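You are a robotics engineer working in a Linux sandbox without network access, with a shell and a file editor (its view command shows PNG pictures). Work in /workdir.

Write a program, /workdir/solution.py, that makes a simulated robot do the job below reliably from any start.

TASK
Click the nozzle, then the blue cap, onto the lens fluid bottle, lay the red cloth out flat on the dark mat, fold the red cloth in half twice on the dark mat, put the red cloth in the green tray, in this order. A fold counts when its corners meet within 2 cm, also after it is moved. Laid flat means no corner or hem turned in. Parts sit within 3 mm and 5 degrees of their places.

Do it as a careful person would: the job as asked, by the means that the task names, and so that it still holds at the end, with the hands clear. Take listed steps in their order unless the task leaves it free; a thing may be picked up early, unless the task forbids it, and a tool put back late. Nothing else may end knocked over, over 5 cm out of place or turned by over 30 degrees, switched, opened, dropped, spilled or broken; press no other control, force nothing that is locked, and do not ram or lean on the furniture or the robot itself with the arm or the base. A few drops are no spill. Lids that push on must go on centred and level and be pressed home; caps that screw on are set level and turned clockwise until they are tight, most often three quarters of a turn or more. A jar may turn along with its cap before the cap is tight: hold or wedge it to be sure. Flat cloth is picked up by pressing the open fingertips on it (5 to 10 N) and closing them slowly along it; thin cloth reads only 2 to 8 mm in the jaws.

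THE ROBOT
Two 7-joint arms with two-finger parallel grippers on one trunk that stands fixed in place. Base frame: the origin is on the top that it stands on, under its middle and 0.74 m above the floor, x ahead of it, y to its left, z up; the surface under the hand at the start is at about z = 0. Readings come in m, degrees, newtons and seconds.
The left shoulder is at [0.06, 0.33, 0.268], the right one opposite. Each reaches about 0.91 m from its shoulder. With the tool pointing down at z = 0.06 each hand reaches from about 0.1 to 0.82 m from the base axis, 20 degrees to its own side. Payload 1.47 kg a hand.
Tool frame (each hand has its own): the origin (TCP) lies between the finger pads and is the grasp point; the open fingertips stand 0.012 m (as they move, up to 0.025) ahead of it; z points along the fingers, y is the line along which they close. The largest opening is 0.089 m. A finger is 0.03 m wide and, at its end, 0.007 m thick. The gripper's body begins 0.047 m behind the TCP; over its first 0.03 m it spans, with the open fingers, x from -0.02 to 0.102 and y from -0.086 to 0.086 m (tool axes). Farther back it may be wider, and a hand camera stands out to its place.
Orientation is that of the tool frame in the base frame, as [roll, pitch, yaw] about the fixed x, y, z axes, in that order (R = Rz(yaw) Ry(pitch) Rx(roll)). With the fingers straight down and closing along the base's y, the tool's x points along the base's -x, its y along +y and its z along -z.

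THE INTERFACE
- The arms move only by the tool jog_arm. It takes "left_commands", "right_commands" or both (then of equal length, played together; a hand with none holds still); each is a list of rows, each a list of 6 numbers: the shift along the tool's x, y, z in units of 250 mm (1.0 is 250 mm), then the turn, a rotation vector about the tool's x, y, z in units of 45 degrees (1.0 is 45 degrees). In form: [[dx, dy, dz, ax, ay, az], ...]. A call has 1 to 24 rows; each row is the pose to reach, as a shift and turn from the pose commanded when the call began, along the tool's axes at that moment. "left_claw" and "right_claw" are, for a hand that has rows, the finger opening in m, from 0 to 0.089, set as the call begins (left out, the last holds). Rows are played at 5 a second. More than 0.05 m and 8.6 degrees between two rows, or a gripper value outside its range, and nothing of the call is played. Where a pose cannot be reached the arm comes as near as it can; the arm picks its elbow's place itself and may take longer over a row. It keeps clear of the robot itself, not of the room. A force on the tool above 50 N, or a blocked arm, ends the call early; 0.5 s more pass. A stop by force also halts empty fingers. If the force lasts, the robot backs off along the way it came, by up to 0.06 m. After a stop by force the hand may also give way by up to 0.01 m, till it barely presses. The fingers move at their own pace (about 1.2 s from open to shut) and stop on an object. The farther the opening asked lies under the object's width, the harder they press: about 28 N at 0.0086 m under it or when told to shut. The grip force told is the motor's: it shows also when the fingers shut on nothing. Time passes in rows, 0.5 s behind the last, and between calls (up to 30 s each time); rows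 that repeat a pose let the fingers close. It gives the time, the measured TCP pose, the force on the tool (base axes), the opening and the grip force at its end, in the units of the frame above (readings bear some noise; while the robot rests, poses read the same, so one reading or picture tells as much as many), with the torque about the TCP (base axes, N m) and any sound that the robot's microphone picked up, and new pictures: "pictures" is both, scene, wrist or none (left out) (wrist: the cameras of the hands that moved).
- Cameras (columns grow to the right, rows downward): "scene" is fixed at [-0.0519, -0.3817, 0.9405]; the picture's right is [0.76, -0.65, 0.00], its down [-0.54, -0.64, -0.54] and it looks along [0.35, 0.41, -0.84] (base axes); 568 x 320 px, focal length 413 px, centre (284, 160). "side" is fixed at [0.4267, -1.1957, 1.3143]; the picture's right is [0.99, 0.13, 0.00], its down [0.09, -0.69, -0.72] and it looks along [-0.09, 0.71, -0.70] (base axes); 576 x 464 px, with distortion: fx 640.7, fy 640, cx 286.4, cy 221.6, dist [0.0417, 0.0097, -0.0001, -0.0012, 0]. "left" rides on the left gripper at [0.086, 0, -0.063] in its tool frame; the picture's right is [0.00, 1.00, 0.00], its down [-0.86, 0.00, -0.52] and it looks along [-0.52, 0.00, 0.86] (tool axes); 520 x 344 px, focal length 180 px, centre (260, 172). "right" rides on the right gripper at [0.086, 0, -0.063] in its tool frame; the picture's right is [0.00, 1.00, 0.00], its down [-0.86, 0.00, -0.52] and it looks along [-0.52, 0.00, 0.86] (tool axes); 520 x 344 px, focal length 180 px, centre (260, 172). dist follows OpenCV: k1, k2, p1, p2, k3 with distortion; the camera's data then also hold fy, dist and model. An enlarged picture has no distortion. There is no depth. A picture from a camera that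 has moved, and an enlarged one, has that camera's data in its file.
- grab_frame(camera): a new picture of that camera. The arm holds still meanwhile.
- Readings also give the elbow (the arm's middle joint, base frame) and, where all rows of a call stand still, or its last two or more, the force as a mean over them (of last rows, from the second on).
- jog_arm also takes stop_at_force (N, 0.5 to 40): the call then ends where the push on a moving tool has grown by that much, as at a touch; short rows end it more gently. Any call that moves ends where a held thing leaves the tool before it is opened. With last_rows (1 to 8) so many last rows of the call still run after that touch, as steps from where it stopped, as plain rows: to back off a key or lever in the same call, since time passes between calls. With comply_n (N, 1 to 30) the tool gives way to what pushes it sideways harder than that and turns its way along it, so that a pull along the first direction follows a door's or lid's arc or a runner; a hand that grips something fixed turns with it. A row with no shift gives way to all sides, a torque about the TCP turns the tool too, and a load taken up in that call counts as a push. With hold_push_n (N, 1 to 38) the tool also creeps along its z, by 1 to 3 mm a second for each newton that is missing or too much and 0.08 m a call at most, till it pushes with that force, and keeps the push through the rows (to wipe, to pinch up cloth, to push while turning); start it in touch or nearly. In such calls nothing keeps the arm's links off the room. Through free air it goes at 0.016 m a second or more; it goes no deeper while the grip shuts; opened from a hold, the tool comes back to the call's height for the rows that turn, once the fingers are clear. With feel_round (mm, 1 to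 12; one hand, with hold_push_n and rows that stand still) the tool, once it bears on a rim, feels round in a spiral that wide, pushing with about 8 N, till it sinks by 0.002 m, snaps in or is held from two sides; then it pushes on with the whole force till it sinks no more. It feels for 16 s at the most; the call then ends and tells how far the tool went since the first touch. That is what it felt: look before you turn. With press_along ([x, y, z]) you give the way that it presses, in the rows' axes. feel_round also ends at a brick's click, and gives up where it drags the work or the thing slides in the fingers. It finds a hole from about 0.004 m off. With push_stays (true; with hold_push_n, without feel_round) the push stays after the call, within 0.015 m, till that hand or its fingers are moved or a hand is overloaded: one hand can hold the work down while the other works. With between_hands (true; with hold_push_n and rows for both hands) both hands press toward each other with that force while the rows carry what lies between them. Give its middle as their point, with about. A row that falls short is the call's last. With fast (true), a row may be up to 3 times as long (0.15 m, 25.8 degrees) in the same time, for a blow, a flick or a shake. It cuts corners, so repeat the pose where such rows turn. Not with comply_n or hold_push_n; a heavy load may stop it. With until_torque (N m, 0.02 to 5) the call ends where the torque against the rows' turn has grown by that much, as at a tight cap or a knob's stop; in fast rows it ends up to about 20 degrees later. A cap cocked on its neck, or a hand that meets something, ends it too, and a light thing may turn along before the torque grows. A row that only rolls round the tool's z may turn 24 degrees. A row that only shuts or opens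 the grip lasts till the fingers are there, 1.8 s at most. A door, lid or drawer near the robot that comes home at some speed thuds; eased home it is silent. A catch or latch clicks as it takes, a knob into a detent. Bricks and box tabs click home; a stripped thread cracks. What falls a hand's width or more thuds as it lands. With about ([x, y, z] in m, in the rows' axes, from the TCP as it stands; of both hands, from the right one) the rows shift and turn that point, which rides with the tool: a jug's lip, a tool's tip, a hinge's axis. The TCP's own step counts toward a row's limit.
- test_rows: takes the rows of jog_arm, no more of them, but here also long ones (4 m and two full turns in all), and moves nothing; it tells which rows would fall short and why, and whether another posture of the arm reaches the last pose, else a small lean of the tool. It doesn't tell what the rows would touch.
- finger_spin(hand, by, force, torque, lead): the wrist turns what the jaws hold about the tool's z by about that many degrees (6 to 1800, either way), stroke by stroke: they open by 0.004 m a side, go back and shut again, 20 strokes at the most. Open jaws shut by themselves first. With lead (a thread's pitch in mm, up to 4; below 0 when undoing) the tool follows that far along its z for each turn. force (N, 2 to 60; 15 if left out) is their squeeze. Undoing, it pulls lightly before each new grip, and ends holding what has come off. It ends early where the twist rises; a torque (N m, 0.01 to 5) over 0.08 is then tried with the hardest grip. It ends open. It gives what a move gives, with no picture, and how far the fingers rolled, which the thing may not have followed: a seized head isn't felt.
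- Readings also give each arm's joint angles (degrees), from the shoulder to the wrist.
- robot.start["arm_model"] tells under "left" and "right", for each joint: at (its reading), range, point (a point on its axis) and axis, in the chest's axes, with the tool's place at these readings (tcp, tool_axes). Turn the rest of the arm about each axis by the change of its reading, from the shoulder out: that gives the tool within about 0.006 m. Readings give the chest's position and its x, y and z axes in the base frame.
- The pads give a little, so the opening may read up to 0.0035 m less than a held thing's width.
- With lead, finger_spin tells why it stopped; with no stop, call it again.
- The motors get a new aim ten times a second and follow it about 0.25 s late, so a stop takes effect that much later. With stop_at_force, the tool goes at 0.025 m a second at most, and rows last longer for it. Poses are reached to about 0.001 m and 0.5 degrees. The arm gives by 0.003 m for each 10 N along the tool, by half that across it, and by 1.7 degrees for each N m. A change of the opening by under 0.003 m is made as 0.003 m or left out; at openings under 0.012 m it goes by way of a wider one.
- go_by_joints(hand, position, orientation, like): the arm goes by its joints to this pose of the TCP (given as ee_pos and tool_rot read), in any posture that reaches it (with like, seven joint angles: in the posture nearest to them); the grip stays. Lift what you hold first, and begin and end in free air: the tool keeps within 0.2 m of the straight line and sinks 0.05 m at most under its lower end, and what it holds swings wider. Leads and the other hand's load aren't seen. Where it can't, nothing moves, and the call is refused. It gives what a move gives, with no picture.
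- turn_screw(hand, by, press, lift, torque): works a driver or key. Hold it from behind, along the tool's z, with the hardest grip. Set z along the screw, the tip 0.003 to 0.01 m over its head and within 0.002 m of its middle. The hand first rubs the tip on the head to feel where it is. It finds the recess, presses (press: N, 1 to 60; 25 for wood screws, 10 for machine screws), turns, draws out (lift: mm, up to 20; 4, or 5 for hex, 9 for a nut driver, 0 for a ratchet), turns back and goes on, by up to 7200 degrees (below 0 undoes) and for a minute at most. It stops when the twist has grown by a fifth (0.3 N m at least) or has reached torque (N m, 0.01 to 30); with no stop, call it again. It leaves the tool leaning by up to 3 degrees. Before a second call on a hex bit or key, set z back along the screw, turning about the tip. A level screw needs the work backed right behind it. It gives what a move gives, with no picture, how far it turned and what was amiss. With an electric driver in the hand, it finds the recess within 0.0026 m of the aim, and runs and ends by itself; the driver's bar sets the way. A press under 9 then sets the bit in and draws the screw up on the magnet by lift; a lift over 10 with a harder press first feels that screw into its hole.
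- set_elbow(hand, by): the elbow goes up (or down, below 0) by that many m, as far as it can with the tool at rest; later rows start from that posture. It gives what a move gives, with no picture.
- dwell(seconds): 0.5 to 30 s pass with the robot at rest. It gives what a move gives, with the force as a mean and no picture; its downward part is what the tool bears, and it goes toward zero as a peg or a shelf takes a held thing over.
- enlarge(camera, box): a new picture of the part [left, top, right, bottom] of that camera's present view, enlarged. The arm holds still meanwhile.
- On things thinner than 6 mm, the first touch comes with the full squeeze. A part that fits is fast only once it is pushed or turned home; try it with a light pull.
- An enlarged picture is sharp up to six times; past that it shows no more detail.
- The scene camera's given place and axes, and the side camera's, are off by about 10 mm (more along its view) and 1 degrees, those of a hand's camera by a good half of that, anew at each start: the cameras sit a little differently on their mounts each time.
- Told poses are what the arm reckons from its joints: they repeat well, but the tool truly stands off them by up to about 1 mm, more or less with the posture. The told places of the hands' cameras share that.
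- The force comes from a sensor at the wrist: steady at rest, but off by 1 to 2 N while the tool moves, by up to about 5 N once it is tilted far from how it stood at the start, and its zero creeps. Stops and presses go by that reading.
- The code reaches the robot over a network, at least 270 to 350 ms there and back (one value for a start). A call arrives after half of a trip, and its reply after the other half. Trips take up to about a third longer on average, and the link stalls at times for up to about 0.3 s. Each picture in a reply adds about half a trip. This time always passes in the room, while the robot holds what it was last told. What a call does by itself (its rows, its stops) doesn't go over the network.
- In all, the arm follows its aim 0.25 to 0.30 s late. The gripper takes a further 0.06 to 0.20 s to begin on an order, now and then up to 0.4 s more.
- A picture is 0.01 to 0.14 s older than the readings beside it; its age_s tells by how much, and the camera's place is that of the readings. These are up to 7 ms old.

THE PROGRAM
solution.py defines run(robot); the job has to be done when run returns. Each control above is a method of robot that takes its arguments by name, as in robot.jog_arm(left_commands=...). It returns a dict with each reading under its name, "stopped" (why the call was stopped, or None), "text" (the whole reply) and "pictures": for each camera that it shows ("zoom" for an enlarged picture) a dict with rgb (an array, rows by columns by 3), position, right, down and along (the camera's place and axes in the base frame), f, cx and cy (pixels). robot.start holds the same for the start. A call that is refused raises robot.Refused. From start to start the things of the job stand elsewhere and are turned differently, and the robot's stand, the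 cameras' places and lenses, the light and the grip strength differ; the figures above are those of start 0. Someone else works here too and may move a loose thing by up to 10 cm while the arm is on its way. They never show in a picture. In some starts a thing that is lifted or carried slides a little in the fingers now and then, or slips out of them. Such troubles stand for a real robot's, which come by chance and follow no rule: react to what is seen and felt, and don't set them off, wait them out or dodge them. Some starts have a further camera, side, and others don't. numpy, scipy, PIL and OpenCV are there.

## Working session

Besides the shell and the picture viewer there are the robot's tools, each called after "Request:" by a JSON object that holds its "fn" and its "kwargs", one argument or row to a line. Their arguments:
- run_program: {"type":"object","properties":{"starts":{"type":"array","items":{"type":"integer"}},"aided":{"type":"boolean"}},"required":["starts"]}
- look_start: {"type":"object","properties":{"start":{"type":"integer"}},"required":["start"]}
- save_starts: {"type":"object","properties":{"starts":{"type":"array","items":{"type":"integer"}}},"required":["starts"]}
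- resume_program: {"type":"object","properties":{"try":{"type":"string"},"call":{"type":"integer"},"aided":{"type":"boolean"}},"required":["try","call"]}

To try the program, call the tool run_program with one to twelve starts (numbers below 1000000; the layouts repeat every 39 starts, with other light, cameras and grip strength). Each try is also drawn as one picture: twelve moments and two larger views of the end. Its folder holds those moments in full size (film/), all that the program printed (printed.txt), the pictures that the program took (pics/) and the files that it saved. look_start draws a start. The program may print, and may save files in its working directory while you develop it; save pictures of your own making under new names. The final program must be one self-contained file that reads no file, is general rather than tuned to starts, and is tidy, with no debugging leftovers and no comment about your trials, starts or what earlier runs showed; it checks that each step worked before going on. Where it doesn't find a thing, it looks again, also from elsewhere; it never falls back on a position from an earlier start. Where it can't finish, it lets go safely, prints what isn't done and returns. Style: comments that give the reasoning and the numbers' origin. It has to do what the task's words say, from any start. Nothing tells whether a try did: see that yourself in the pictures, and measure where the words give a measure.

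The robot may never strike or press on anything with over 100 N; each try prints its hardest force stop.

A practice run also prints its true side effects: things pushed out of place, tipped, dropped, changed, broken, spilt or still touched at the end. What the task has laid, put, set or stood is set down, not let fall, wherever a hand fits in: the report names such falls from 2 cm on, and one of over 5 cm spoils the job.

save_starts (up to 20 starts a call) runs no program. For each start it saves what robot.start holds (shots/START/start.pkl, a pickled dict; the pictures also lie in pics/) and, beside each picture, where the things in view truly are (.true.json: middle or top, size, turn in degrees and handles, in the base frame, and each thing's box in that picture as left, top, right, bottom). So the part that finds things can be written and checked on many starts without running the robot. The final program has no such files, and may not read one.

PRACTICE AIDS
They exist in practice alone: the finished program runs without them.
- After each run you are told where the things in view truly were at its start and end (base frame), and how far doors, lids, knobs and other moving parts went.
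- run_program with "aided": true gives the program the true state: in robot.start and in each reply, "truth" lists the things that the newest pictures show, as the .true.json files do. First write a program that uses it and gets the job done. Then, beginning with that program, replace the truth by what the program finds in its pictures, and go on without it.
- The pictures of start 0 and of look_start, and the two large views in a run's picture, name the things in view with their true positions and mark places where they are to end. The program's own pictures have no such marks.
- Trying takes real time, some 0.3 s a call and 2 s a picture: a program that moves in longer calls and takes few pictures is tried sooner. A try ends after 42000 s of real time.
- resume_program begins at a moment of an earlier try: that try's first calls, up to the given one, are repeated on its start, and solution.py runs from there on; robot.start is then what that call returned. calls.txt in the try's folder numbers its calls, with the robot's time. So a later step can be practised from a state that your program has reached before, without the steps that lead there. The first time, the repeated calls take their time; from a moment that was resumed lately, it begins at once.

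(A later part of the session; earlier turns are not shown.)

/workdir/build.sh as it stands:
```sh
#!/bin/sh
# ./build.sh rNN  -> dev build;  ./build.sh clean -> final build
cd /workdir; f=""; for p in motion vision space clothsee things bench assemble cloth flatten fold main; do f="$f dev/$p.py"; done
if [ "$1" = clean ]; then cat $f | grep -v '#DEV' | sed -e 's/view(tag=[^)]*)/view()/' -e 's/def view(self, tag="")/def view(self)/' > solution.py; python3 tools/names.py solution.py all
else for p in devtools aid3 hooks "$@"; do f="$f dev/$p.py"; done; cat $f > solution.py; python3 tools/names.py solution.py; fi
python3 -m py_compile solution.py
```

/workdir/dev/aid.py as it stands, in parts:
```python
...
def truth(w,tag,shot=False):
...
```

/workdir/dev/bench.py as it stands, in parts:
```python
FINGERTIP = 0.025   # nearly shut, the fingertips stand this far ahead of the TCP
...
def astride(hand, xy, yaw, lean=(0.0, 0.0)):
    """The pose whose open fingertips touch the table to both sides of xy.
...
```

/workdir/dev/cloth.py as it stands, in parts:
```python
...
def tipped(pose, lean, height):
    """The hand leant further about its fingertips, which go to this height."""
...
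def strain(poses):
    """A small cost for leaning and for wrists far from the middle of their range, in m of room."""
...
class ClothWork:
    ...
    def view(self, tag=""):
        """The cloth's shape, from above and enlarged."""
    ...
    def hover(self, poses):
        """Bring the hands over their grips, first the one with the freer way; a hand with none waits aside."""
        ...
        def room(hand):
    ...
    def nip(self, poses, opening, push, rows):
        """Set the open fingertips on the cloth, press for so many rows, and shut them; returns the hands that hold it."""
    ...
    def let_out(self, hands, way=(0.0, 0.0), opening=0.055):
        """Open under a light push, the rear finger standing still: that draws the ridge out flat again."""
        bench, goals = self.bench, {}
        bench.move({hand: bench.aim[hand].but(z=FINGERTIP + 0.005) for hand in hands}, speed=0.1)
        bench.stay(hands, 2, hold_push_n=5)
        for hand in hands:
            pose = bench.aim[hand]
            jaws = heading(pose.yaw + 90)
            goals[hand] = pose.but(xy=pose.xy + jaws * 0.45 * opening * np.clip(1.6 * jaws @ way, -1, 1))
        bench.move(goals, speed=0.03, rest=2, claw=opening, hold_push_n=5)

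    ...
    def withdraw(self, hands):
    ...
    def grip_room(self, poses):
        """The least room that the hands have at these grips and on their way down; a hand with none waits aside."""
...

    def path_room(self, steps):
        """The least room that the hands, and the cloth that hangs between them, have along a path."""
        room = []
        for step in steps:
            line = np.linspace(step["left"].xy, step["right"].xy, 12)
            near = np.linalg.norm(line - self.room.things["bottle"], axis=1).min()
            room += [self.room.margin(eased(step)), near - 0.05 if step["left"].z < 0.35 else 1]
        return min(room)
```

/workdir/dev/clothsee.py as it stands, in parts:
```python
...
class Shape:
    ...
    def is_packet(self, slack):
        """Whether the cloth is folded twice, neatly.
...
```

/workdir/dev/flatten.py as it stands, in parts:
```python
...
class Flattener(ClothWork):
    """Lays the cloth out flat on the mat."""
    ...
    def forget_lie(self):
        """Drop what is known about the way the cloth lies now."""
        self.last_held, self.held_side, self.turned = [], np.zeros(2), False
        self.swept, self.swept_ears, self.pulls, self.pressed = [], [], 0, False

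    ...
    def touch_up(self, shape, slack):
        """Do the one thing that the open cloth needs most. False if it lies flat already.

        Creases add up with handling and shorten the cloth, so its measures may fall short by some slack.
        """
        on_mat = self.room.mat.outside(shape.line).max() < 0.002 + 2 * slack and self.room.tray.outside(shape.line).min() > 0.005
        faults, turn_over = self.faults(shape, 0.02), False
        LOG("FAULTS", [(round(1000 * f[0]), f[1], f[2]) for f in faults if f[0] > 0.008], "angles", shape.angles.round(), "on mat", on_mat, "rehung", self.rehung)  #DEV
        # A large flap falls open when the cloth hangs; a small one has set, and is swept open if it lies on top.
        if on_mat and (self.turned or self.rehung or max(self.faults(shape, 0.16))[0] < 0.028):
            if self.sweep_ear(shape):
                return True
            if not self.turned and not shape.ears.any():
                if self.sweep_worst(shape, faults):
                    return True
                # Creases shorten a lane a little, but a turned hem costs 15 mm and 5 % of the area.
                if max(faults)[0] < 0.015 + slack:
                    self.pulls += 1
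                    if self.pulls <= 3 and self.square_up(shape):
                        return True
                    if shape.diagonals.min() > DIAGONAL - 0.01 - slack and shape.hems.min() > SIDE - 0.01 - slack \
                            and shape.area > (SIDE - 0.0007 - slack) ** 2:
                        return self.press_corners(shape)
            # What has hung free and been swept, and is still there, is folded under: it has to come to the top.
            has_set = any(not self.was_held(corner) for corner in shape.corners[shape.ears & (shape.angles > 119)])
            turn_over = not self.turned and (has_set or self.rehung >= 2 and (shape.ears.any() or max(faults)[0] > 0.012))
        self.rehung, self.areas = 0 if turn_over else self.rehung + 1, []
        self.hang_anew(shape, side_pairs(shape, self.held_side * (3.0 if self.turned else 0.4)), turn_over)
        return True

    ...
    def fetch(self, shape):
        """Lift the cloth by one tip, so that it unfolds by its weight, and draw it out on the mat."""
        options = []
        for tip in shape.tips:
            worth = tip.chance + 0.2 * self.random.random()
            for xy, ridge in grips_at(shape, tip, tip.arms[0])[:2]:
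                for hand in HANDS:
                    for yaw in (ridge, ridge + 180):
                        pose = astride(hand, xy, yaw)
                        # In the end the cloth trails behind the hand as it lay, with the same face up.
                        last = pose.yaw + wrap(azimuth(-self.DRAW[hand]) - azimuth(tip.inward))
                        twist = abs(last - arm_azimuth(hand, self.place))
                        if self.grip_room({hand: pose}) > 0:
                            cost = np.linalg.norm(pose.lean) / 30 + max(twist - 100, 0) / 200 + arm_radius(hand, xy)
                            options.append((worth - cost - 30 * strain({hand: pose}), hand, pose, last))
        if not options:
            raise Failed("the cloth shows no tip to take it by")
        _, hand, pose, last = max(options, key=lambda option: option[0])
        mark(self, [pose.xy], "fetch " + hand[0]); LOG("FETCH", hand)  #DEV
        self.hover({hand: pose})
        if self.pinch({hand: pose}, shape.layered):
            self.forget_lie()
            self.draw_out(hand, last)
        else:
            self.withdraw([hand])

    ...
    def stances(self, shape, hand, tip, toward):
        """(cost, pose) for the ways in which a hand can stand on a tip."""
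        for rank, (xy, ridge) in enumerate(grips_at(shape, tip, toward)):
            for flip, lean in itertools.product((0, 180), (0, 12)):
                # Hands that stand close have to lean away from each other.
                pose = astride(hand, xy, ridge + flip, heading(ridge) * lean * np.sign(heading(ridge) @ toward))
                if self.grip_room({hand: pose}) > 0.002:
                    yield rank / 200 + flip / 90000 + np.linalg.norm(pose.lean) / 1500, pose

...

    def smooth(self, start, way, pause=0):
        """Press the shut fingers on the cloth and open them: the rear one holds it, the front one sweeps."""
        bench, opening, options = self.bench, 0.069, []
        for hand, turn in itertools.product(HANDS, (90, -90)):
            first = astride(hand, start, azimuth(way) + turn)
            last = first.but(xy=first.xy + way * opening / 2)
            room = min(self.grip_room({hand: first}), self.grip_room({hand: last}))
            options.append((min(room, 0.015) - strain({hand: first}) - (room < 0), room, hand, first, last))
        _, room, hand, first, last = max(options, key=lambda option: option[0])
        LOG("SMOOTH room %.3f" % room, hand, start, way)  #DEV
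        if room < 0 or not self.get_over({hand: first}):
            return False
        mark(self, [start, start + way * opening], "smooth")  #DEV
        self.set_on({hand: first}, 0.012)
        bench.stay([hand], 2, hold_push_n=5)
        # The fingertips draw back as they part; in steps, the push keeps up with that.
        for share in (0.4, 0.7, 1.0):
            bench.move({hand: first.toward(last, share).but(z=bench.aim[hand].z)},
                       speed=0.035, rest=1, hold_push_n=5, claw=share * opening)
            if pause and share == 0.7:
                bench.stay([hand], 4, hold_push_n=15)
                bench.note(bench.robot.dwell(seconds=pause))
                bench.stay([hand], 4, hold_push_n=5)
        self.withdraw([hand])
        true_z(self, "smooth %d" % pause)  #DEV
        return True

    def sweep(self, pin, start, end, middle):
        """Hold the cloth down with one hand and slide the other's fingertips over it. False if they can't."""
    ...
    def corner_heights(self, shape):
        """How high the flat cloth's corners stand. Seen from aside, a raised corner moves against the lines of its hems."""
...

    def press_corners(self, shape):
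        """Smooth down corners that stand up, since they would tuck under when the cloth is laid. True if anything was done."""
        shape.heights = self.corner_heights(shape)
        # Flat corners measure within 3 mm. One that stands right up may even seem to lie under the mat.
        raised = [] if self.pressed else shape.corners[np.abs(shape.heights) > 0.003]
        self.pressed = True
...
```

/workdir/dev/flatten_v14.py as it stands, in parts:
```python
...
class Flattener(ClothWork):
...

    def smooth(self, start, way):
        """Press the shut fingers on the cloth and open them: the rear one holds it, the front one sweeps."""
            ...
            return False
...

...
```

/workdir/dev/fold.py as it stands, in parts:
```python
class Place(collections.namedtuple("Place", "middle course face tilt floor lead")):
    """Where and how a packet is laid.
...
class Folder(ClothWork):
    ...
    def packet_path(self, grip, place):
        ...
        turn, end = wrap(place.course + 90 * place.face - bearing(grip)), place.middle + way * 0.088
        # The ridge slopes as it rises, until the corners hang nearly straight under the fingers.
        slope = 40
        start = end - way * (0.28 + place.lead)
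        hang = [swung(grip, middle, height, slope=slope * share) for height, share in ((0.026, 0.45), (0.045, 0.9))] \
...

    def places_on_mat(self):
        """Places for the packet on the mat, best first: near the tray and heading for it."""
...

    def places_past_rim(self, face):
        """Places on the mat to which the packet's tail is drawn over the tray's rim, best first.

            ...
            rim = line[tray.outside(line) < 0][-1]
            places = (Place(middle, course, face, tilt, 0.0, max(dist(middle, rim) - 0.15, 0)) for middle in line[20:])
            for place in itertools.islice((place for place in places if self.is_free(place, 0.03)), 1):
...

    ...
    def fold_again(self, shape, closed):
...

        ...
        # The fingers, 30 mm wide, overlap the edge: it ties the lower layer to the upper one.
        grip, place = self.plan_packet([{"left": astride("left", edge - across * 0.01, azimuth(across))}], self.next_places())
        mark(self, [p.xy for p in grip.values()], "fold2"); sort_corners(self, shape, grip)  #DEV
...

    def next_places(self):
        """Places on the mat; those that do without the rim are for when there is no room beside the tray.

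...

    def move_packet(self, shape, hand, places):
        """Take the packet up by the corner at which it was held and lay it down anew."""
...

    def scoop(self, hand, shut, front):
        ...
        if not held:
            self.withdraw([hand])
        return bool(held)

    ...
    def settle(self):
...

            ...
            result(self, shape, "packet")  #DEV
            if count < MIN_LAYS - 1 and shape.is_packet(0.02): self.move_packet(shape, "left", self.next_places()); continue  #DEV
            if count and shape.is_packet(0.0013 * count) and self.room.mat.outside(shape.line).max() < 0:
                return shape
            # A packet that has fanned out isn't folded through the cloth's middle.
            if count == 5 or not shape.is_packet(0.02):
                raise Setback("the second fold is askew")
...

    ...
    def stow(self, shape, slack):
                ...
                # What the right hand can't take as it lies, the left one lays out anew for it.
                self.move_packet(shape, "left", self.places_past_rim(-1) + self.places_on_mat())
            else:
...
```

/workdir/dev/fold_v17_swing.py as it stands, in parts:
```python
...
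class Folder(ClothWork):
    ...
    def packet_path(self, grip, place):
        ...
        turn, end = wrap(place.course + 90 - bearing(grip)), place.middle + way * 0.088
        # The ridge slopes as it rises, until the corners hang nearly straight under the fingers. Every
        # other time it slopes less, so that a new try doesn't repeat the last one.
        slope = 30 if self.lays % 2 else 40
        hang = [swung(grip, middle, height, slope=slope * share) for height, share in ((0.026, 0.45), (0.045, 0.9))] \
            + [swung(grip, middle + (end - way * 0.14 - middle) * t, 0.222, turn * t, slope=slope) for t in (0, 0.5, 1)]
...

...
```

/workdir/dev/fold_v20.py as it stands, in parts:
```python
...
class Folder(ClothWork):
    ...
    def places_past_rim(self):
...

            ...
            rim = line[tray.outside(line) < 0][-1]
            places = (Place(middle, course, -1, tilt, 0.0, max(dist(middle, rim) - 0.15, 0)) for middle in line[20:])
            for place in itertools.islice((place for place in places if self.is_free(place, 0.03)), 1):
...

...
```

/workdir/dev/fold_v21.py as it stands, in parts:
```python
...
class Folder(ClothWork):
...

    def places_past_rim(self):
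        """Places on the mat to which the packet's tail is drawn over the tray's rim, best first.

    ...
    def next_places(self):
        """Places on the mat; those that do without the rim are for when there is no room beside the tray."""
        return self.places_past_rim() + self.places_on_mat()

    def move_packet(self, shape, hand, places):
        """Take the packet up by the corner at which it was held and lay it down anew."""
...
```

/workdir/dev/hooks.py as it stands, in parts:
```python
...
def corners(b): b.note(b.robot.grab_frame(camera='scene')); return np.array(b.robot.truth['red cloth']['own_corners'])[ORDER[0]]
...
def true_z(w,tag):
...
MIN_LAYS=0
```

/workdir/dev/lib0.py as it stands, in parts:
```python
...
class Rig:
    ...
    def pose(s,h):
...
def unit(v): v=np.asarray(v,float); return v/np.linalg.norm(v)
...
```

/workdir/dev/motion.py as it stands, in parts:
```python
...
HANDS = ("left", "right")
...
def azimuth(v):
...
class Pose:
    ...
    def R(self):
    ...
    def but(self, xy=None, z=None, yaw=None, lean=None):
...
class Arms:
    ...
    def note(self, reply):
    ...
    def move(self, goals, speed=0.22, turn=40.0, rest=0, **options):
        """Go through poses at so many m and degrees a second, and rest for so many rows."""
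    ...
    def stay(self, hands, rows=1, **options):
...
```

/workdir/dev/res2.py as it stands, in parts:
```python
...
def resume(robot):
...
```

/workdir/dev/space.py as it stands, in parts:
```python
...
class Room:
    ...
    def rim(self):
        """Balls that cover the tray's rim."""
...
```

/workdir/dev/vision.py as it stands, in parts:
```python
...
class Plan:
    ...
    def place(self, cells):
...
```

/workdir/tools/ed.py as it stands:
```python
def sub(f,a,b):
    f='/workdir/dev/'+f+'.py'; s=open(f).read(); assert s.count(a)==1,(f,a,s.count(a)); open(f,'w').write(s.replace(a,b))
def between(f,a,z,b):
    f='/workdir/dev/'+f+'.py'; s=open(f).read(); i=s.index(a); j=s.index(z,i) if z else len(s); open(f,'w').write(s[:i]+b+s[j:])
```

```bash
cd /workdir && cat > /tmp/e.py <<'EOF'
exec(open('/workdir/tools/ed.py').read())
# --- reverts
between('flatten','\n    def press_corners(self, shape):',None,'')
sub('flatten','''                        return self.press_corners(shape)
''','''                        shape.heights = self.corner_heights(shape)
                        return False
''')
sub('flatten','def smooth(self, start, way, pause=0):','def smooth(self, start, way):')
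between('flatten','            if pause and share == 0.7:','        self.withdraw([hand])\n        true_z','')
sub('flatten','''        true_z(self, "smooth %d" % pause)  #DEV\n''','')
sub('flatten','self.swept, self.swept_ears, self.pulls, self.pressed = [], [], 0, False','self.swept, self.swept_ears, self.lifted_ears, self.pulls = [], [], [], 0')
sub('fold','def places_past_rim(self, face):','def places_past_rim(self):')
sub('fold','Place(middle, course, face, tilt, 0.0, max(','Place(middle, course, -1, tilt, 0.0, max(')
between('fold','        """Places on the mat; those that do without the rim','    def move_packet','''        """Places on the mat; those that do without the rim are for when there is no room beside the tray."""
        return self.places_past_rim() + self.places_on_mat()

''')
sub('fold','self.places_past_rim(-1) + self.places_on_mat())','self.next_places())')
between('fold','            if count < MIN_LAYS','            if count and shape.is_packet','')
sub('fold','''        # The ridge slopes as it rises, until the corners hang nearly straight under the fingers.
        slope = 40
''','''        # The ridge slopes as it rises, until the corners hang nearly straight under the fingers. Every
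        # third time on the mat it slopes more, so that a new try doesn't repeat the last one.
        slope = 46 if len(self.lays) % 3 == 2 and not place.floor else 40
''')
# --- fixes
sub('fold','if count == 5 or not shape.is_packet(0.02):','if count == 5 or not shape.is_packet(0.02 if count else 0.035):')
sub('cloth','''for hand in hands}, speed=0.1)
        bench.stay(hands, 2, hold_push_n=5)''','''for hand in hands}, speed=0.1, stop_at_force=10)
        bench.stay(hands, 2, hold_push_n=5)''')
sub('cloth','''    def path_room(self, steps):''','''    def on_rim(self, pose):
        """Whether fingers that stand here, opened for the widest pinch, would come down on the tray's rim."""
        spots = np.mgrid[-0.015:0.016:0.015, -0.038:0.039:0.0095].reshape(2, -1).T @ pose.R[:2, :2].T
        outside = self.room.tray.outside(pose.xy + FINGERTIP * pose.R[:2, 2] + spots)
        return outside.min() < 0.003 and outside.max() > -0.008

    def path_room(self, steps):''')
sub('flatten','if self.grip_room({hand: pose}) > 0:','if self.grip_room({hand: pose}) > 0 and not self.on_rim(pose):')
sub('flatten','if self.grip_room({hand: pose}) > 0.002:','if self.grip_room({hand: pose}) > 0.002 and not self.on_rim(pose):')
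EOF
python3 /tmp/e.py && grep -n "FINGERTIP =\|^CLEAR\|^def astride" -A0 dev/*.py | grep -v _v | head; sed -n 1,60p dev/bench.py; python3 tools/flow.py 109 | cut -c1-260; grep -n "iron_trial\|true_z\|MIN_LAYS" dev/hooks.py dev/aid3.py dev/devtools.py
```

```text
dev/bench.py:2:FINGERTIP = 0.025   # nearly shut, the fingertips stand this far ahead of the TCP
dev/bench.py:3:CLEAR = 0.20        # at this height the fingers pass over everything on the table
--
dev/bench.py:20:def astride(hand, xy, yaw, lean=(0.0, 0.0)):
--
--
--
--

FINGERTIP = 0.025   # nearly shut, the fingertips stand this far ahead of the TCP
CLEAR = 0.20        # at this height the fingers pass over everything on the table
NEAR = 0.42         # this near its shoulder a hand can swing and turn clear of the wall
# Views of the table before the robot (hand, place and height of the camera, yaw), each wrist turned three ways.
SURVEY = (("right", (0.36, 0.0), 0.36, -80), ("right", (0.26, -0.03), 0.40, 10), ("right", (0.28, 0.03), 0.42, 100),
          ("left", (0.38, 0.18), 0.45, 0), ("left", (0.36, 0.12), 0.36, -100), ("left", (0.38, 0.25), 0.40, 90))


def drawn_in(hand, pose):
    return pose.but(xy=SHOULDER[hand][:2] + NEAR * heading(arm_azimuth(hand, pose.xy)), z=min(pose.z, 0.35), lean=(0, 0))


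def by_fingertips(hand, xy, yaw, lean=(0.0, 0.0)):
    """The pose whose shut fingertips touch the table at xy."""
    pose = within_reach(hand, Pose(xy, FINGERTIP, wrist_yaw(hand, xy, yaw), lean))
    return pose.but(xy=pose.xy - FINGERTIP * pose.R[:2, 2])


def astride(hand, xy, yaw, lean=(0.0, 0.0)):
    """The pose whose open fingertips touch the table to both sides of xy.

    For reach it may only lean along the gap between them, or one finger would stay in the air. It
    then stands on the fingers' rear corners, 15 mm from their middle, so it goes forward for that.
    """
    yaw = wrist_yaw(hand, xy, yaw)
    for more in sorted(range(-39, 40, 3), key=abs):
        pose = Pose(xy + heading(yaw) * np.clip(more / 600, -0.01, 0.01), FINGERTIP, yaw, lean + heading(yaw) * more)
        pose = pose.but(xy=pose.xy - FINGERTIP * pose.R[:2, 2])
        if 0.148 < stretch(hand, pose) < 0.635:
            return pose
    return Pose(xy, FINGERTIP, yaw, lean)


class Bench(Arms):
    """The arms with their cameras, and what they have found out about the table."""

    def __init__(self, robot):
        super().__init__(robot)
        self.room = Room()
        self.mounts = {hand: np.zeros(6) for hand in HANDS}
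        # Where a hand waits: high, on its own side, out of the other hand's way and view.
        self.parking = {"left": Pose((0.26, 0.48), 0.28, 10), "right": Pose((0.33, -0.38), 0.30, 0)}

    def go(self, hand, pose):
        """Take an empty hand to a pose high over the table, with its fingers open. True if it got there."""
        if self.aim[hand].z < CLEAR - 0.01 or self.opening(hand) < OPEN - 0.005:
            self.move({hand: self.aim[hand].but(z=max(CLEAR, self.aim[hand].z))}, claw=OPEN)
        self.work_free(hand)
        stops = [pose]
        if self.room.mat is not None and self.arc_room(hand, self.aim[hand], pose) < 0.02:
            stops = [drawn_in(hand, end) for end in (self.aim[hand], pose) if arm_radius(hand, end.xy) > NEAR + 0.01] + stops
        for stop in stops:
            try:
                if not self.swing(hand, stop):
                    return False
            except self.robot.Refused:
                if self.room.mat is None or self.room.before_wall(body(hand, within_reach(hand, stop))) > 0:
                    self.move({hand: within_reach(hand, stop)}, rest=1, stop_at_force=15)
        return dist(self.aim[hand].p, pose.p) < 0.015
30: |22 pNh + (27 23) t17 |44 pN2 - (0 20) (31) t24 |75 pcc + (20 20) t27 |93 sw |94 sw |93 sw |93 pcc - (20 113) t26 |95 sw |96 sw |97 pcco + (20 20) t27 |86 sw |86 pcc - (23 20) t26 |95 sw |96 sw |99 <F> (20 20) |52 <S24> (31) |27 <P31!> (27) |27 <P23!> (27)
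43: |28 p3h p3h p3h + (44 0) (32) t18 |48 p32 + (20 20) t24 |94 sw |94 sw |96 sw |96 <F> (24 20) (20 20) |51 <S6> (44) |27 <P28!> (27) |26 <P20> (27) |27 <T18!>
50: |31 p3h + (29 22) t19 |54 p02 - (22 22) t33 |45 p12 + (14 25) t24 |75 p30 - (25 22) t25 |86 pcc + (22 22) t26 |96 sw |95 sw |95 pcco + (22 22) t27 |81 pcc - (22 22) t26 |93 x |97 sw |96 sw |94 x sw |88 pcc + (22 22) t26 |90 sw |95 pcco + (22 22) t26 |81 sw
53: |31 p3h + (32 20) t16 |46 p32 - (20 20) t26 |87 pcc + (20 20) t27 |88 sw |88 sw |92 sw |90 sw |91 pcc - (23 16) t22 |86 x |86 sw |93 sw |91 sw |92 pcco - (23 20) t25 |76 pcc + (20 20) t26 |87 sw |93 sw |94 sw |96 <F> (20 20) |50 <S19> (23) |26 <P13> (29) |
57: |31 p3h + (36 21) t20 |56 p32 - (21 21) t26 |94 sw |97 sw |99 <F> (21 21) |51 <S5> (25) |27 <P22> (29) |27 <P16> (47) |26 <T9>
58: |31 p3h + (60 21) t16 |45 p31 + (23 21) t33 |48 p12 - (23 21) t23 |89 sw |94 sw |96 <F> (21 21) |50 <S5> (37) |28 <P19!> (39) |28 <P14!> (28) |27 <P14!> (28) |27 <T19!>
62: |30 F (22) |34 p3h + (19 104) t23 |53 pN2 - (19 19) t21 |68 p12 + (19 15) t27 |90 sw |88 sw |89 sw |89 pcc + (19 19) t25 |89 sw |88 sw |88 pcc + (19 19) t28 |94 sw |96 sw |98 <F> (19 19) |51 <S10> (44) |28 <P34!> (30) |26 <P14> (30) |27 <T11>
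64: |28 p3h + (40 20) t17 |55 p32 - (20 20) t26 |93 x sw |95 <F> (25 20) (20 20) |51 <S16> (15) (20) |28 <P69!> |28 F (25) (25) (25) (27) (27) |28 pNh + (20 32) t11 |30 p1h - (0 20) (5) |31 p1h - (20 32) t14 |37 p0h + (20 20) t18 |52 pNN + (35 32) t30 |43 p10 
67: |31 p3h + (50 20) t18 |60 p32 - (20 20) t27 |88 pcc + (20 20) t27 |98 sw |98 x pcc - (20 20) t24 |96 sw |97 sw |97 sw |99 <F> (20 20) |51 <S10> (23) |27 <P32!> (50) |27 <P24!> (43) |28 <P24!> (26) |28 <P21!> (26) |27 <P19!> (40) |27 <T29!> (0) |27 <T29!> (
71: |31 p3h + (56 20) t20 |56 p32 - (20 20) t27 |95 sw |96 <F> (20 20) |51 <S5> (39) |27 <P31!> (28) |27 <P22!> (28) |27 <P22!> (28) |27 <P21!> (28) |26 <T11!>
104: |31 p3h + (66 20) t20 |59 p32 - (20 20) t26 |94 x sw |97 sw |99 <F> (20 20) |52 <S5> (31) |27 <P22!> (43) |27 <P21!> (27) |27 <P18!> (27) |27 <T8>
113: |31 p3h + (20 29) t12 |64 p3N + (24 20) t26 |78 pcc - (20 20) t25 |96 sw |96 pcco + (20 20) t23 |81 sw |82 pcc - (20 20) t27 |97 sw |99 <F> (20 20) |52 <S23> (20) |27 <P32!> (15) |30 <P79!> |30 F (20) |46 p3h + (20 40) t14 |63 p32 - (20 20) t26 |95 sw |95
dev/hooks.py:104:def true_z(w,tag):
dev/hooks.py:107:def iron_trial(w,shape,raised):
dev/hooks.py:109:    true_z(w,'before')
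dev/hooks.py:112:MIN_LAYS=0
```

```bash
cd /workdir && cat dev/hooks.py; for r in 107 108 109 110; do for d in runs/${r}_*; do n=$(grep -c "over True" $d/log.txt); [ $n -gt 0 ] && echo $d $n; done; done
```

```text
# dev hooks (work with and without truth)
class Var:
    def __init__(s): s.rng=np.random.default_rng(0); s.now={}; s.k={}
    def pick(s,name,opts):
        v=opts[int(s.rng.integers(len(opts)))]; s.now[name]=v; LOG('PICK',name,v); return v
    def turn(s,name,opts):
        k=s.k[name]=s.k.get(name,s.seed)+1; s.now[name]=opts[k%len(opts)]; LOG('PICK',name,s.now[name]); OUT.append('<%s>'%'ABCDEFGH'[k%len(opts)]); return s.now[name]
V=Var(); DATA=[]; COUNT=[0]; OUT=[]; ORDER=[None,0,None]; PEEK=[0]; LASTFLAT=[0]
def spread_of(C): return max(dist(a,b) for a in C for b in C)
def aided(b): return 'red cloth' in b.robot.truth
def skip_assembly(b):
    V.seed=SEEDS.get(variant(b.robot),variant(b.robot)); V.rng=np.random.default_rng(variant(b.robot)); LOG('VARIANT',variant(b.robot))
    if ASSEMBLE or not aided(b): return False
    b.room.things['bottle']=np.array(b.robot.truth['lens fluid bottle']['centre'][:2]); return True
def again(b): return aided(b) and b.reading['time']<AGAIN_UNTIL
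def finish(b): pickle.dump(DATA,open('data.pkl','wb')); print(*OUT,'t%.0f'%b.reading['time'])
def result(w,sh,tag):
    if tag=='flat': OUT.append('| flat%d'%(COUNT[0]-LASTFLAT[0])); LOG('STAGE flat'); return
    LASTFLAT[0]=COUNT[0]; ok=sh.is_strip(0) if tag in('strip','again') else sh.is_packet(0); sp=-1
    if aided(w.bench): D=sorted(dist(sh.C[i],sh.C[j]) for i in range(4) for j in range(i)); sp=1000*(D[1] if tag in('strip','again') else D[-1])
    LOG('STAGE',tag,'spread %.0f'%sp,ok,'box',(sh.box*1000).round(1),'miss %.1f'%(1000*sh.missing.max())); OUT.append('%s%.0f%s'%(tag[0].upper(),sp,'' if ok else '!'))
def label(w,sh,pic,hand,tag):
    b=w.bench; COUNT[0]+=1; t=b.robot.truth.get('red cloth') or dict(own_corners=np.zeros((4,3)),lies_open=0,top_z=0); C=np.array(t['own_corners'])
    for tip in sh.tips:
        d=np.linalg.norm(C[:,:2]-tip.xy,axis=1); tip.k=int(np.argmin(d)) if d.min()<0.011 else None
    LOG('LOOK',COUNT[0],tag,'call',b.robot.n,'t',b.reading['time'],'area %.3f'%(sh.area/SIDE**2),'open',t['lies_open'],'top',t['top_z'],'sides',(sh.sides*1000).round(),'miss',(sh.missing*1000).round(),'d',[round(dist(C[i],C[j])*1000) for i,j in ((0,1),(1,2),(2,3),(3,0),(0,2),(1,3))],[(tp.k,round(tp.angle)) for tp in sh.tips],'hems',(sh.hems*1000).round())
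    DATA.append(dict(tag=tag,n=COUNT[0],pic=pic.data,mount=b.mounts[hand],truth=t,mid=sh.middle))
    im=np.ascontiguousarray(np.clip(sh.plan.rgb,0,255).astype(np.uint8)[::-1,:,::-1]); w=V; w.im=im; w.plan=sh.plan; w.name=f'v_{COUNT[0]:02d}{tag}.jpg'; sh.C=C
    for q in C: x,y=sh.plan.cell(q[:2]).astype(int); cv2.circle(im,(x,len(im)-1-y),3,(0,255,255),-1)
    cv2.putText(im,'%.2f'%(t['lies_open'] or sh.area/.296**2),(420,40),0,1.1,(255,255,255),2); cv2.imwrite(w.name,im)
    if tag=='flat' and b.reading['time']>UNTIL: raise Failed('time')
def mark(w,pts,note=''):
    w=V
    for p in pts: x,y=w.plan.cell(p).astype(int); cv2.circle(w.im,(x,len(w.im)-1-y),8,(255,255,0),2)
    cv2.putText(w.im,note,(10,505),0,1.1,(255,255,255),2); cv2.imwrite(w.name,w.im)
def sort_corners(w,sh,poses):
    if not aided(w.bench): return
    u=heading(bearing(poses)); e=-left_of(u); C=sh.C[:,:2]-midpoint(poses)
    if len(poses)==2: ORDER[0]=ORDER[2]=sorted(range(4),key=lambda k:(C[k]@u<0,C[k]@e<0)); ORDER[1]=1   # frontL backL frontR backR
    else: bottom=(ORDER[2][0],ORDER[2][2]); ORDER[0]=sorted(range(4),key=lambda k:(C[k]@e<0,(k not in bottom)==(C[k]@e>0))); ORDER[1]=2
    LOG('OFF before',ORDER[1],'e',(C[ORDER[0]]@e*1000).round().astype(int).tolist(),'u',(C[ORDER[0]]@u*1000).round().astype(int).tolist())
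def offsets(w,tag,way):
    b=w.bench
    if not aided(b): return
    b.note(b.robot.grab_frame(camera='scene')); t=b.robot.truth['red cloth']; C=np.array(t['own_corners'])[ORDER[0]]; P=C[:,:2]-(b.aim['right'].xy if tag[0]=='c' else midpoint(b.aim))
    sp=spread_of(C) if ORDER[1]==2 else max(dist(C[0],C[1]),dist(C[2],C[3]))
    LOG('OFF',tag,ORDER[1],'e',(P@way*1000).round().astype(int).tolist(),'u',(P@left_of(way)*1000).round().astype(int).tolist(),'z',(C[:,2]*1000).round().astype(int).tolist(),'top',t['top_z'],'spread',round(sp*1000))
def peek(w,tag,hand='right'):
    b=w.bench
    if not aided(b): return
    pic=b.picture(hand); pose=b.measured(hand)
    box=pose.p+np.array(list(itertools.product((0.015,),(-0.055,0.055),(-0.012,0.075))))@pose.R.T
    z=b.close_up(hand,pic,box,0); PEEK[0]+=1; cv2.imwrite(f'p_{PEEK[0]:03d}_{tag}.jpg',z.rgb[:,:,::-1])
    DATA.append(dict(tag='peek_'+tag,n=PEEK[0],pic=z.data,mount=b.mounts[hand],truth=b.robot.truth['red cloth'],pose=(pose.p,pose.R)))
SEEDS={}; ASSEMBLE=False; AGAIN_UNTIL=0; UNTIL=1e9

LAYS={'A':((0.235,0.165,0),(0.225,0.135,0),(0.16,0.115,0),(0.065,0.03,1),(0.022,0.003,1)),
      'B':((0.235,0.165,1),(0.225,0.13,1),(0.16,0.11,1),(0.065,0.03,1),(0.022,0.003,1)),
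      'C':((0.235,0.165,1.6),(0.225,0.125,1.6),(0.16,0.105,1.6),(0.065,0.03,1.35),(0.022,0.003,1)),
      'D':((0.26,0.165,1),(0.25,0.128,1),(0.15,0.118,1),(0.065,0.03,1),(0.022,0.003,1)),
      'E':((0.235,0.165,0),(0.225,0.135,0),(0.16,0.12,0),(0.145,0.11,1.6),(0.065,0.03,1.35),(0.022,0.003,1))}
TRIALS=''; V.now['lay']='B'
def lay_variant(th):
    L=LAYS['A' if th<0.01 else V.now['lay']]; return [(a,h+th*(k>=len(L)-2),t) for k,(a,h,t) in enumerate(L)]
def trial_lays(fo,poses,ridge,end,th,tilt,hang0):
    b=fo.bench
    if not (TRIALS and aided(b) and ORDER[1]==2): return hang0
    way=heading(ridge-90); keep=V.now['lay']; fo.carry(hang0,speed=0.1,turn=25,rest=2); k=V.seed%len(TRIALS)
    for name in TRIALS[k:]+TRIALS[:k]:
        V.now['lay']=name; hang,lay,brush=fo.fold_path(poses,ridge,end,th,tilt); room=fo.path_room(lay)
        if room<0 or not b.can_go(by_hand(lay)): LOG('LAY',name,'no room %.3f'%room); continue
        fo.carry(lay[:1],speed=0.1,turn=25,rest=3); offsets(fo,'h'+name,way); fo.carry(lay[1:],speed=0.12,turn=30,rest=1); offsets(fo,'l'+name,way)
        fo.carry([carried(hang[-1],end-way*0.05,0.11),carried(hang[-1],end-way*0.08,0.20),hang[-1]],speed=0.12,turn=30,rest=2)
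    V.now['lay']=keep; return hang0[-1:]
def probe_data(fo,shape,depths):
    b=fo.bench
    for corner in fo.loose:
        d=unit(corner-shape.middle); k=int(np.argmin(np.linalg.norm(shape.corners-corner,axis=1)))
        e,u=unit(shape.corners[k]-shape.corners[k-1]),unit(shape.corners[k]-shape.corners[(k+1)%4]); d=unit(e+u)
        near=shape.line[np.linalg.norm(shape.line-corner,axis=1)<0.06]; tip=np.linalg.solve(np.array([e,u]),[(near@e).max(),(near@u).max()])
        C=sorted(shape.C,key=lambda q:dist(q[:2],tip))[:4//len(fo.loose)]
        opts=[]
        for hand,flip in itertools.product(HANDS,(90,-90)):
            P=[by_fingertips(hand,tip-d*(c/1414-0.007),azimuth(d)+flip) for c in depths]
            opts.append((min(min(fo.grip_room({hand:p}) for p in P),0.01)-10*strain({hand:P[0]}),hand,P))
        room,hand,P=max(opts,key=lambda o:o[0])
        if room<-0.003: LOG('PROBE no room'); continue
        fo.hover({hand:P[0]}); b.move({hand:P[0].but(z=0.045)},claw=0.0,rest=3); out=[]
        for c,p in zip(depths,P):
            b.move({hand:p.but(z=0.04)},speed=0.08,rest=1); b.touch(hand,p); r=[c]
            for F in (0,3,8):
                b.stay([hand],4,**(dict(hold_push_n=F) if F else {})); r+=[float(round(b.measured(hand).z*1000,1)),float(round(b.force(hand)[2],1))]
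            out.append(tuple(r)); b.shift([hand],up=0.016,speed=0.08)
        LOG('PROBE',hand,'lean',P[0].lean.round(),'in',[(round(1000*(tip-q[:2])@e),round(1000*(tip-q[:2])@u)) for q in C],'z',out); fo.withdraw([hand])
def redo(b): return False
def corners(b): b.note(b.robot.grab_frame(camera='scene')); return np.array(b.robot.truth['red cloth']['own_corners'])[ORDER[0]]
RELAYS=2; FORCE=False
def lag(fo,grip,tag,line):
    b=fo.bench; hand,=grip
    if not aided(b): return
    C=corners(b); D=(C-C.mean(axis=0))*1000; f=lambda v:' '.join('%3.0f'%x for x in v); u=D[:,:2]@heading(line); tip=b.aim[hand].p+FINGERTIP*b.aim[hand].R[:,2]; o=1000*(C.mean(axis=0)-tip)
    LOG('ST %-6s way %s | u %s | z %s | OI %3.0f FB %3.0f %3.0f | ptp %2.0f spread %2.0f | at %3.0f %3.0f w %.0f'%(tag,f(D[:,:2]@heading(line-90)),f(u),f(D[:,2]),u[0]+u[3],u[1]-u[2],u[0]-u[3],np.ptp(u),1000*spread_of(C),o[:2]@heading(line),o[2],b.opening(hand)*1e4))
def trials(fo,shape): return shape
def true_z(w,tag):
    b=w.bench
    if aided(b): b.note(b.robot.grab_frame(camera='scene')); LOG('IRON',tag,(np.array(b.robot.truth['red cloth']['own_corners'])[:,2]*1000).round(1))
def iron_trial(w,shape,raised):
    if not aided(w.bench): return
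    true_z(w,'before')
    for c in raised:
        if min(shape.C,key=lambda q:dist(q[:2],c))[2]>0.0045: w.smooth(c-unit(c-shape.middle)*0.056,unit(c-shape.middle))
MIN_LAYS=0
runs/109_start113 1
runs/109_start30 1
runs/109_start50 2
runs/109_start53 1
runs/110_start28 1
runs/110_start34 1
runs/110_start71 2
```

```bash
cd /workdir && cat > dev/r48.py <<'EOF'
RESUME=open('/workdir/resume.txt').read().strip()
def experiment(fo,closed,spec):
    b=fo.bench; fl=Flattener(b); sh=fl.view(tag='flat')
    for D,h,run_,mode in spec['tries']:
        k=int(np.argmax(sh.missing)); c=sh.corners[k]; out=unit(c-sh.middle); m=sh.missing[k]; j=int(np.argmax(sh.C[:,:2]@out))
        print('missing',(sh.missing*1000).round(),sh.angles.round(),'try',D,h,run_,mode)
        if not sh.ears[k] or m>0.06: break
        def show(tag):
            b.note(b.robot.grab_frame(camera='scene')); q=np.array(b.robot.truth['red cloth']['own_corners'])[j]; p=b.aim[hand]
            print(' %s out %.0f/%.0f z %.0f;'%(tag,1000*(q[:2]-p.xy)@out,1000*(q[:2]-c)@out,q[2]*1000),end='')
        opts=[{hd:astride(hd,c-out*(m+D/1000),azimuth(out)+t)} for hd in HANDS for t in (90,-90)]
        poses=max(opts,key=lambda p:min(fl.grip_room(p),0.01)-strain(p)); hand,=poses; pose=poses[hand]
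        fl.hover(poses); show('over'); fl.nip(poses,0.045,6,2); show('pinch')
        up=tipped(pose,out*0,h/1000); b.move({hand:up},speed=0.08,rest=2); show('up')
        low=tipped(pose.but(xy=pose.xy-out*run_/1000),out*0,0.004); b.move({hand:low},speed=0.05,rest=1); show('low')
        if mode=='slide':
            fl.let_out([hand],out); show('open')
            b.move({hand:b.aim[hand].but(xy=b.aim[hand].xy+out*(run_/1000-0.02))},speed=0.04,rest=1,hold_push_n=4); show('slid'); fl.withdraw([hand])
        else:
            b.stay([hand],2,claw=0.022); fl.withdraw([hand]); show('free')
            now=low.xy+out*(m+D/1000-0.024)
            print(fl.sweep(sh.corners[k-2]+out*0.04,now,c+out*0.005,sh.middle),end='')
        show('end'); print(); sh=fl.view(tag='flat')
    print('missing',(sh.missing*1000).round(),sh.angles.round(),(sh.diagonals*1000).round())
EOF
echo 110_start71 > resume.txt; printf "tries=[(45,22,25,'slide'),(45,22,25,'sweep')]\n" > queue.txt; ./build.sh res2 r48
```

```text
(no output)
```

Request:
{"fn": "resume_program", "kwargs": {
  "try": "110_start71",
  "call": 67,
  "aided": true
}}

```text
start 71: the program ran to its end; ended at 242 s after 61 calls; force stops 0; side effects: none; picture: runs/112_start71/film.png
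truly, at the start (base frame, m): lens fluid bottle middle [0.325, -0.105, 0.037], turned 75.0 degrees; white dropper nozzle middle [0.085, -0.093, 0.014], turned 83.0 degrees; blue dropper cap middle [0.314, -0.189, 0.01], turned -108.0 degrees; red cloth middle [0.303, -0.299, 0.016], its own corners [[0.217, -0.235, 0.01], [0.269, -0.281, 0.001], [0.283, -0.427, 0.001], [0.428, -0.292, 0.001]], 31% lying open; dark mat top [0.405, 0.18, 0.0], turned 90.0 degrees; cloth tray top [0.538, -0.16, 0.004], turned -99.0 degrees; pegged wooden platter middle [0.305, -0.62, 0.019], turned -90.0 degrees; red spindle knob middle [0.12, -0.715, 0.01], turned 90.0 degrees; brass collar middle [0.12, -0.635, 0.004], turned 90.0 degrees; grey lens cup middle [0.12, -0.805, 0.011], turned 90.0 degrees; nylon glide ring middle [0.12, -0.545, 0.006], turned 90.0 degrees; iron carousel foot middle [0.315, -0.875, 0.042], turned -90.0 degrees; green tray middle [0.538, -0.16, 0.011], turned -99.0 degrees; blue-taped lens middle [0.215, -1.04, 0.029], turned -80.0 degrees
truly, at the end (base frame, m): lens fluid bottle middle [0.325, -0.105, 0.037], turned 75.0 degrees; white dropper nozzle middle [0.085, -0.093, 0.014], turned 83.0 degrees; blue dropper cap middle [0.314, -0.189, 0.01], turned -108.0 degrees; red cloth middle [0.422, 0.191, 0.003], its own corners [[0.57, 0.048, 0.007], [0.526, 0.321, 0.001], [0.282, 0.343, 0.001], [0.283, 0.05, 0.001]], 90% lying open; dark mat top [0.405, 0.18, 0.0], turned 90.0 degrees; cloth tray top [0.538, -0.16, 0.004], turned -99.0 degrees; pegged wooden platter middle [0.305, -0.62, 0.019], turned -90.0 degrees; nylon glide ring middle [0.12, -0.545, 0.006], turned 90.0 degrees; green tray middle [0.538, -0.16, 0.011], turned -99.0 degrees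; brass collar middle [0.12, -0.635, 0.004], turned 90.0 degrees
tries=[(45,22,25,'slide'),(45,22,25,'sweep')]
missing [15.  4.  6.  2.] [128.  96. 102.  96.] try 45 22 25 slide
 over out 40/-19 z 1; pinch out 31/-29 z 1; up out 28/-32 z 1; low out 36/-49 z 1; open out 55/-4 z 1; slid out 55/-0 z 1; end out 55/1 z 1;
missing [32. 12.  4.  0.] [118.  96. 100.  87.] try 45 22 25 sweep
 over out 51/-26 z 1; pinch out 39/-39 z 1; up out 37/-40 z 1; low out 43/-59 z 1; free out 47/-55 z 1;True end out -6/-1 z 1;
missing [15.  9.  4. 11.] [114.  97. 100.  96.] [361. 408.]
t240
```

```bash
cd /workdir && python3 tools/sheet.py 3 520 runs/112_start71/v_0*flat.jpg
```

```text
(no output)
```

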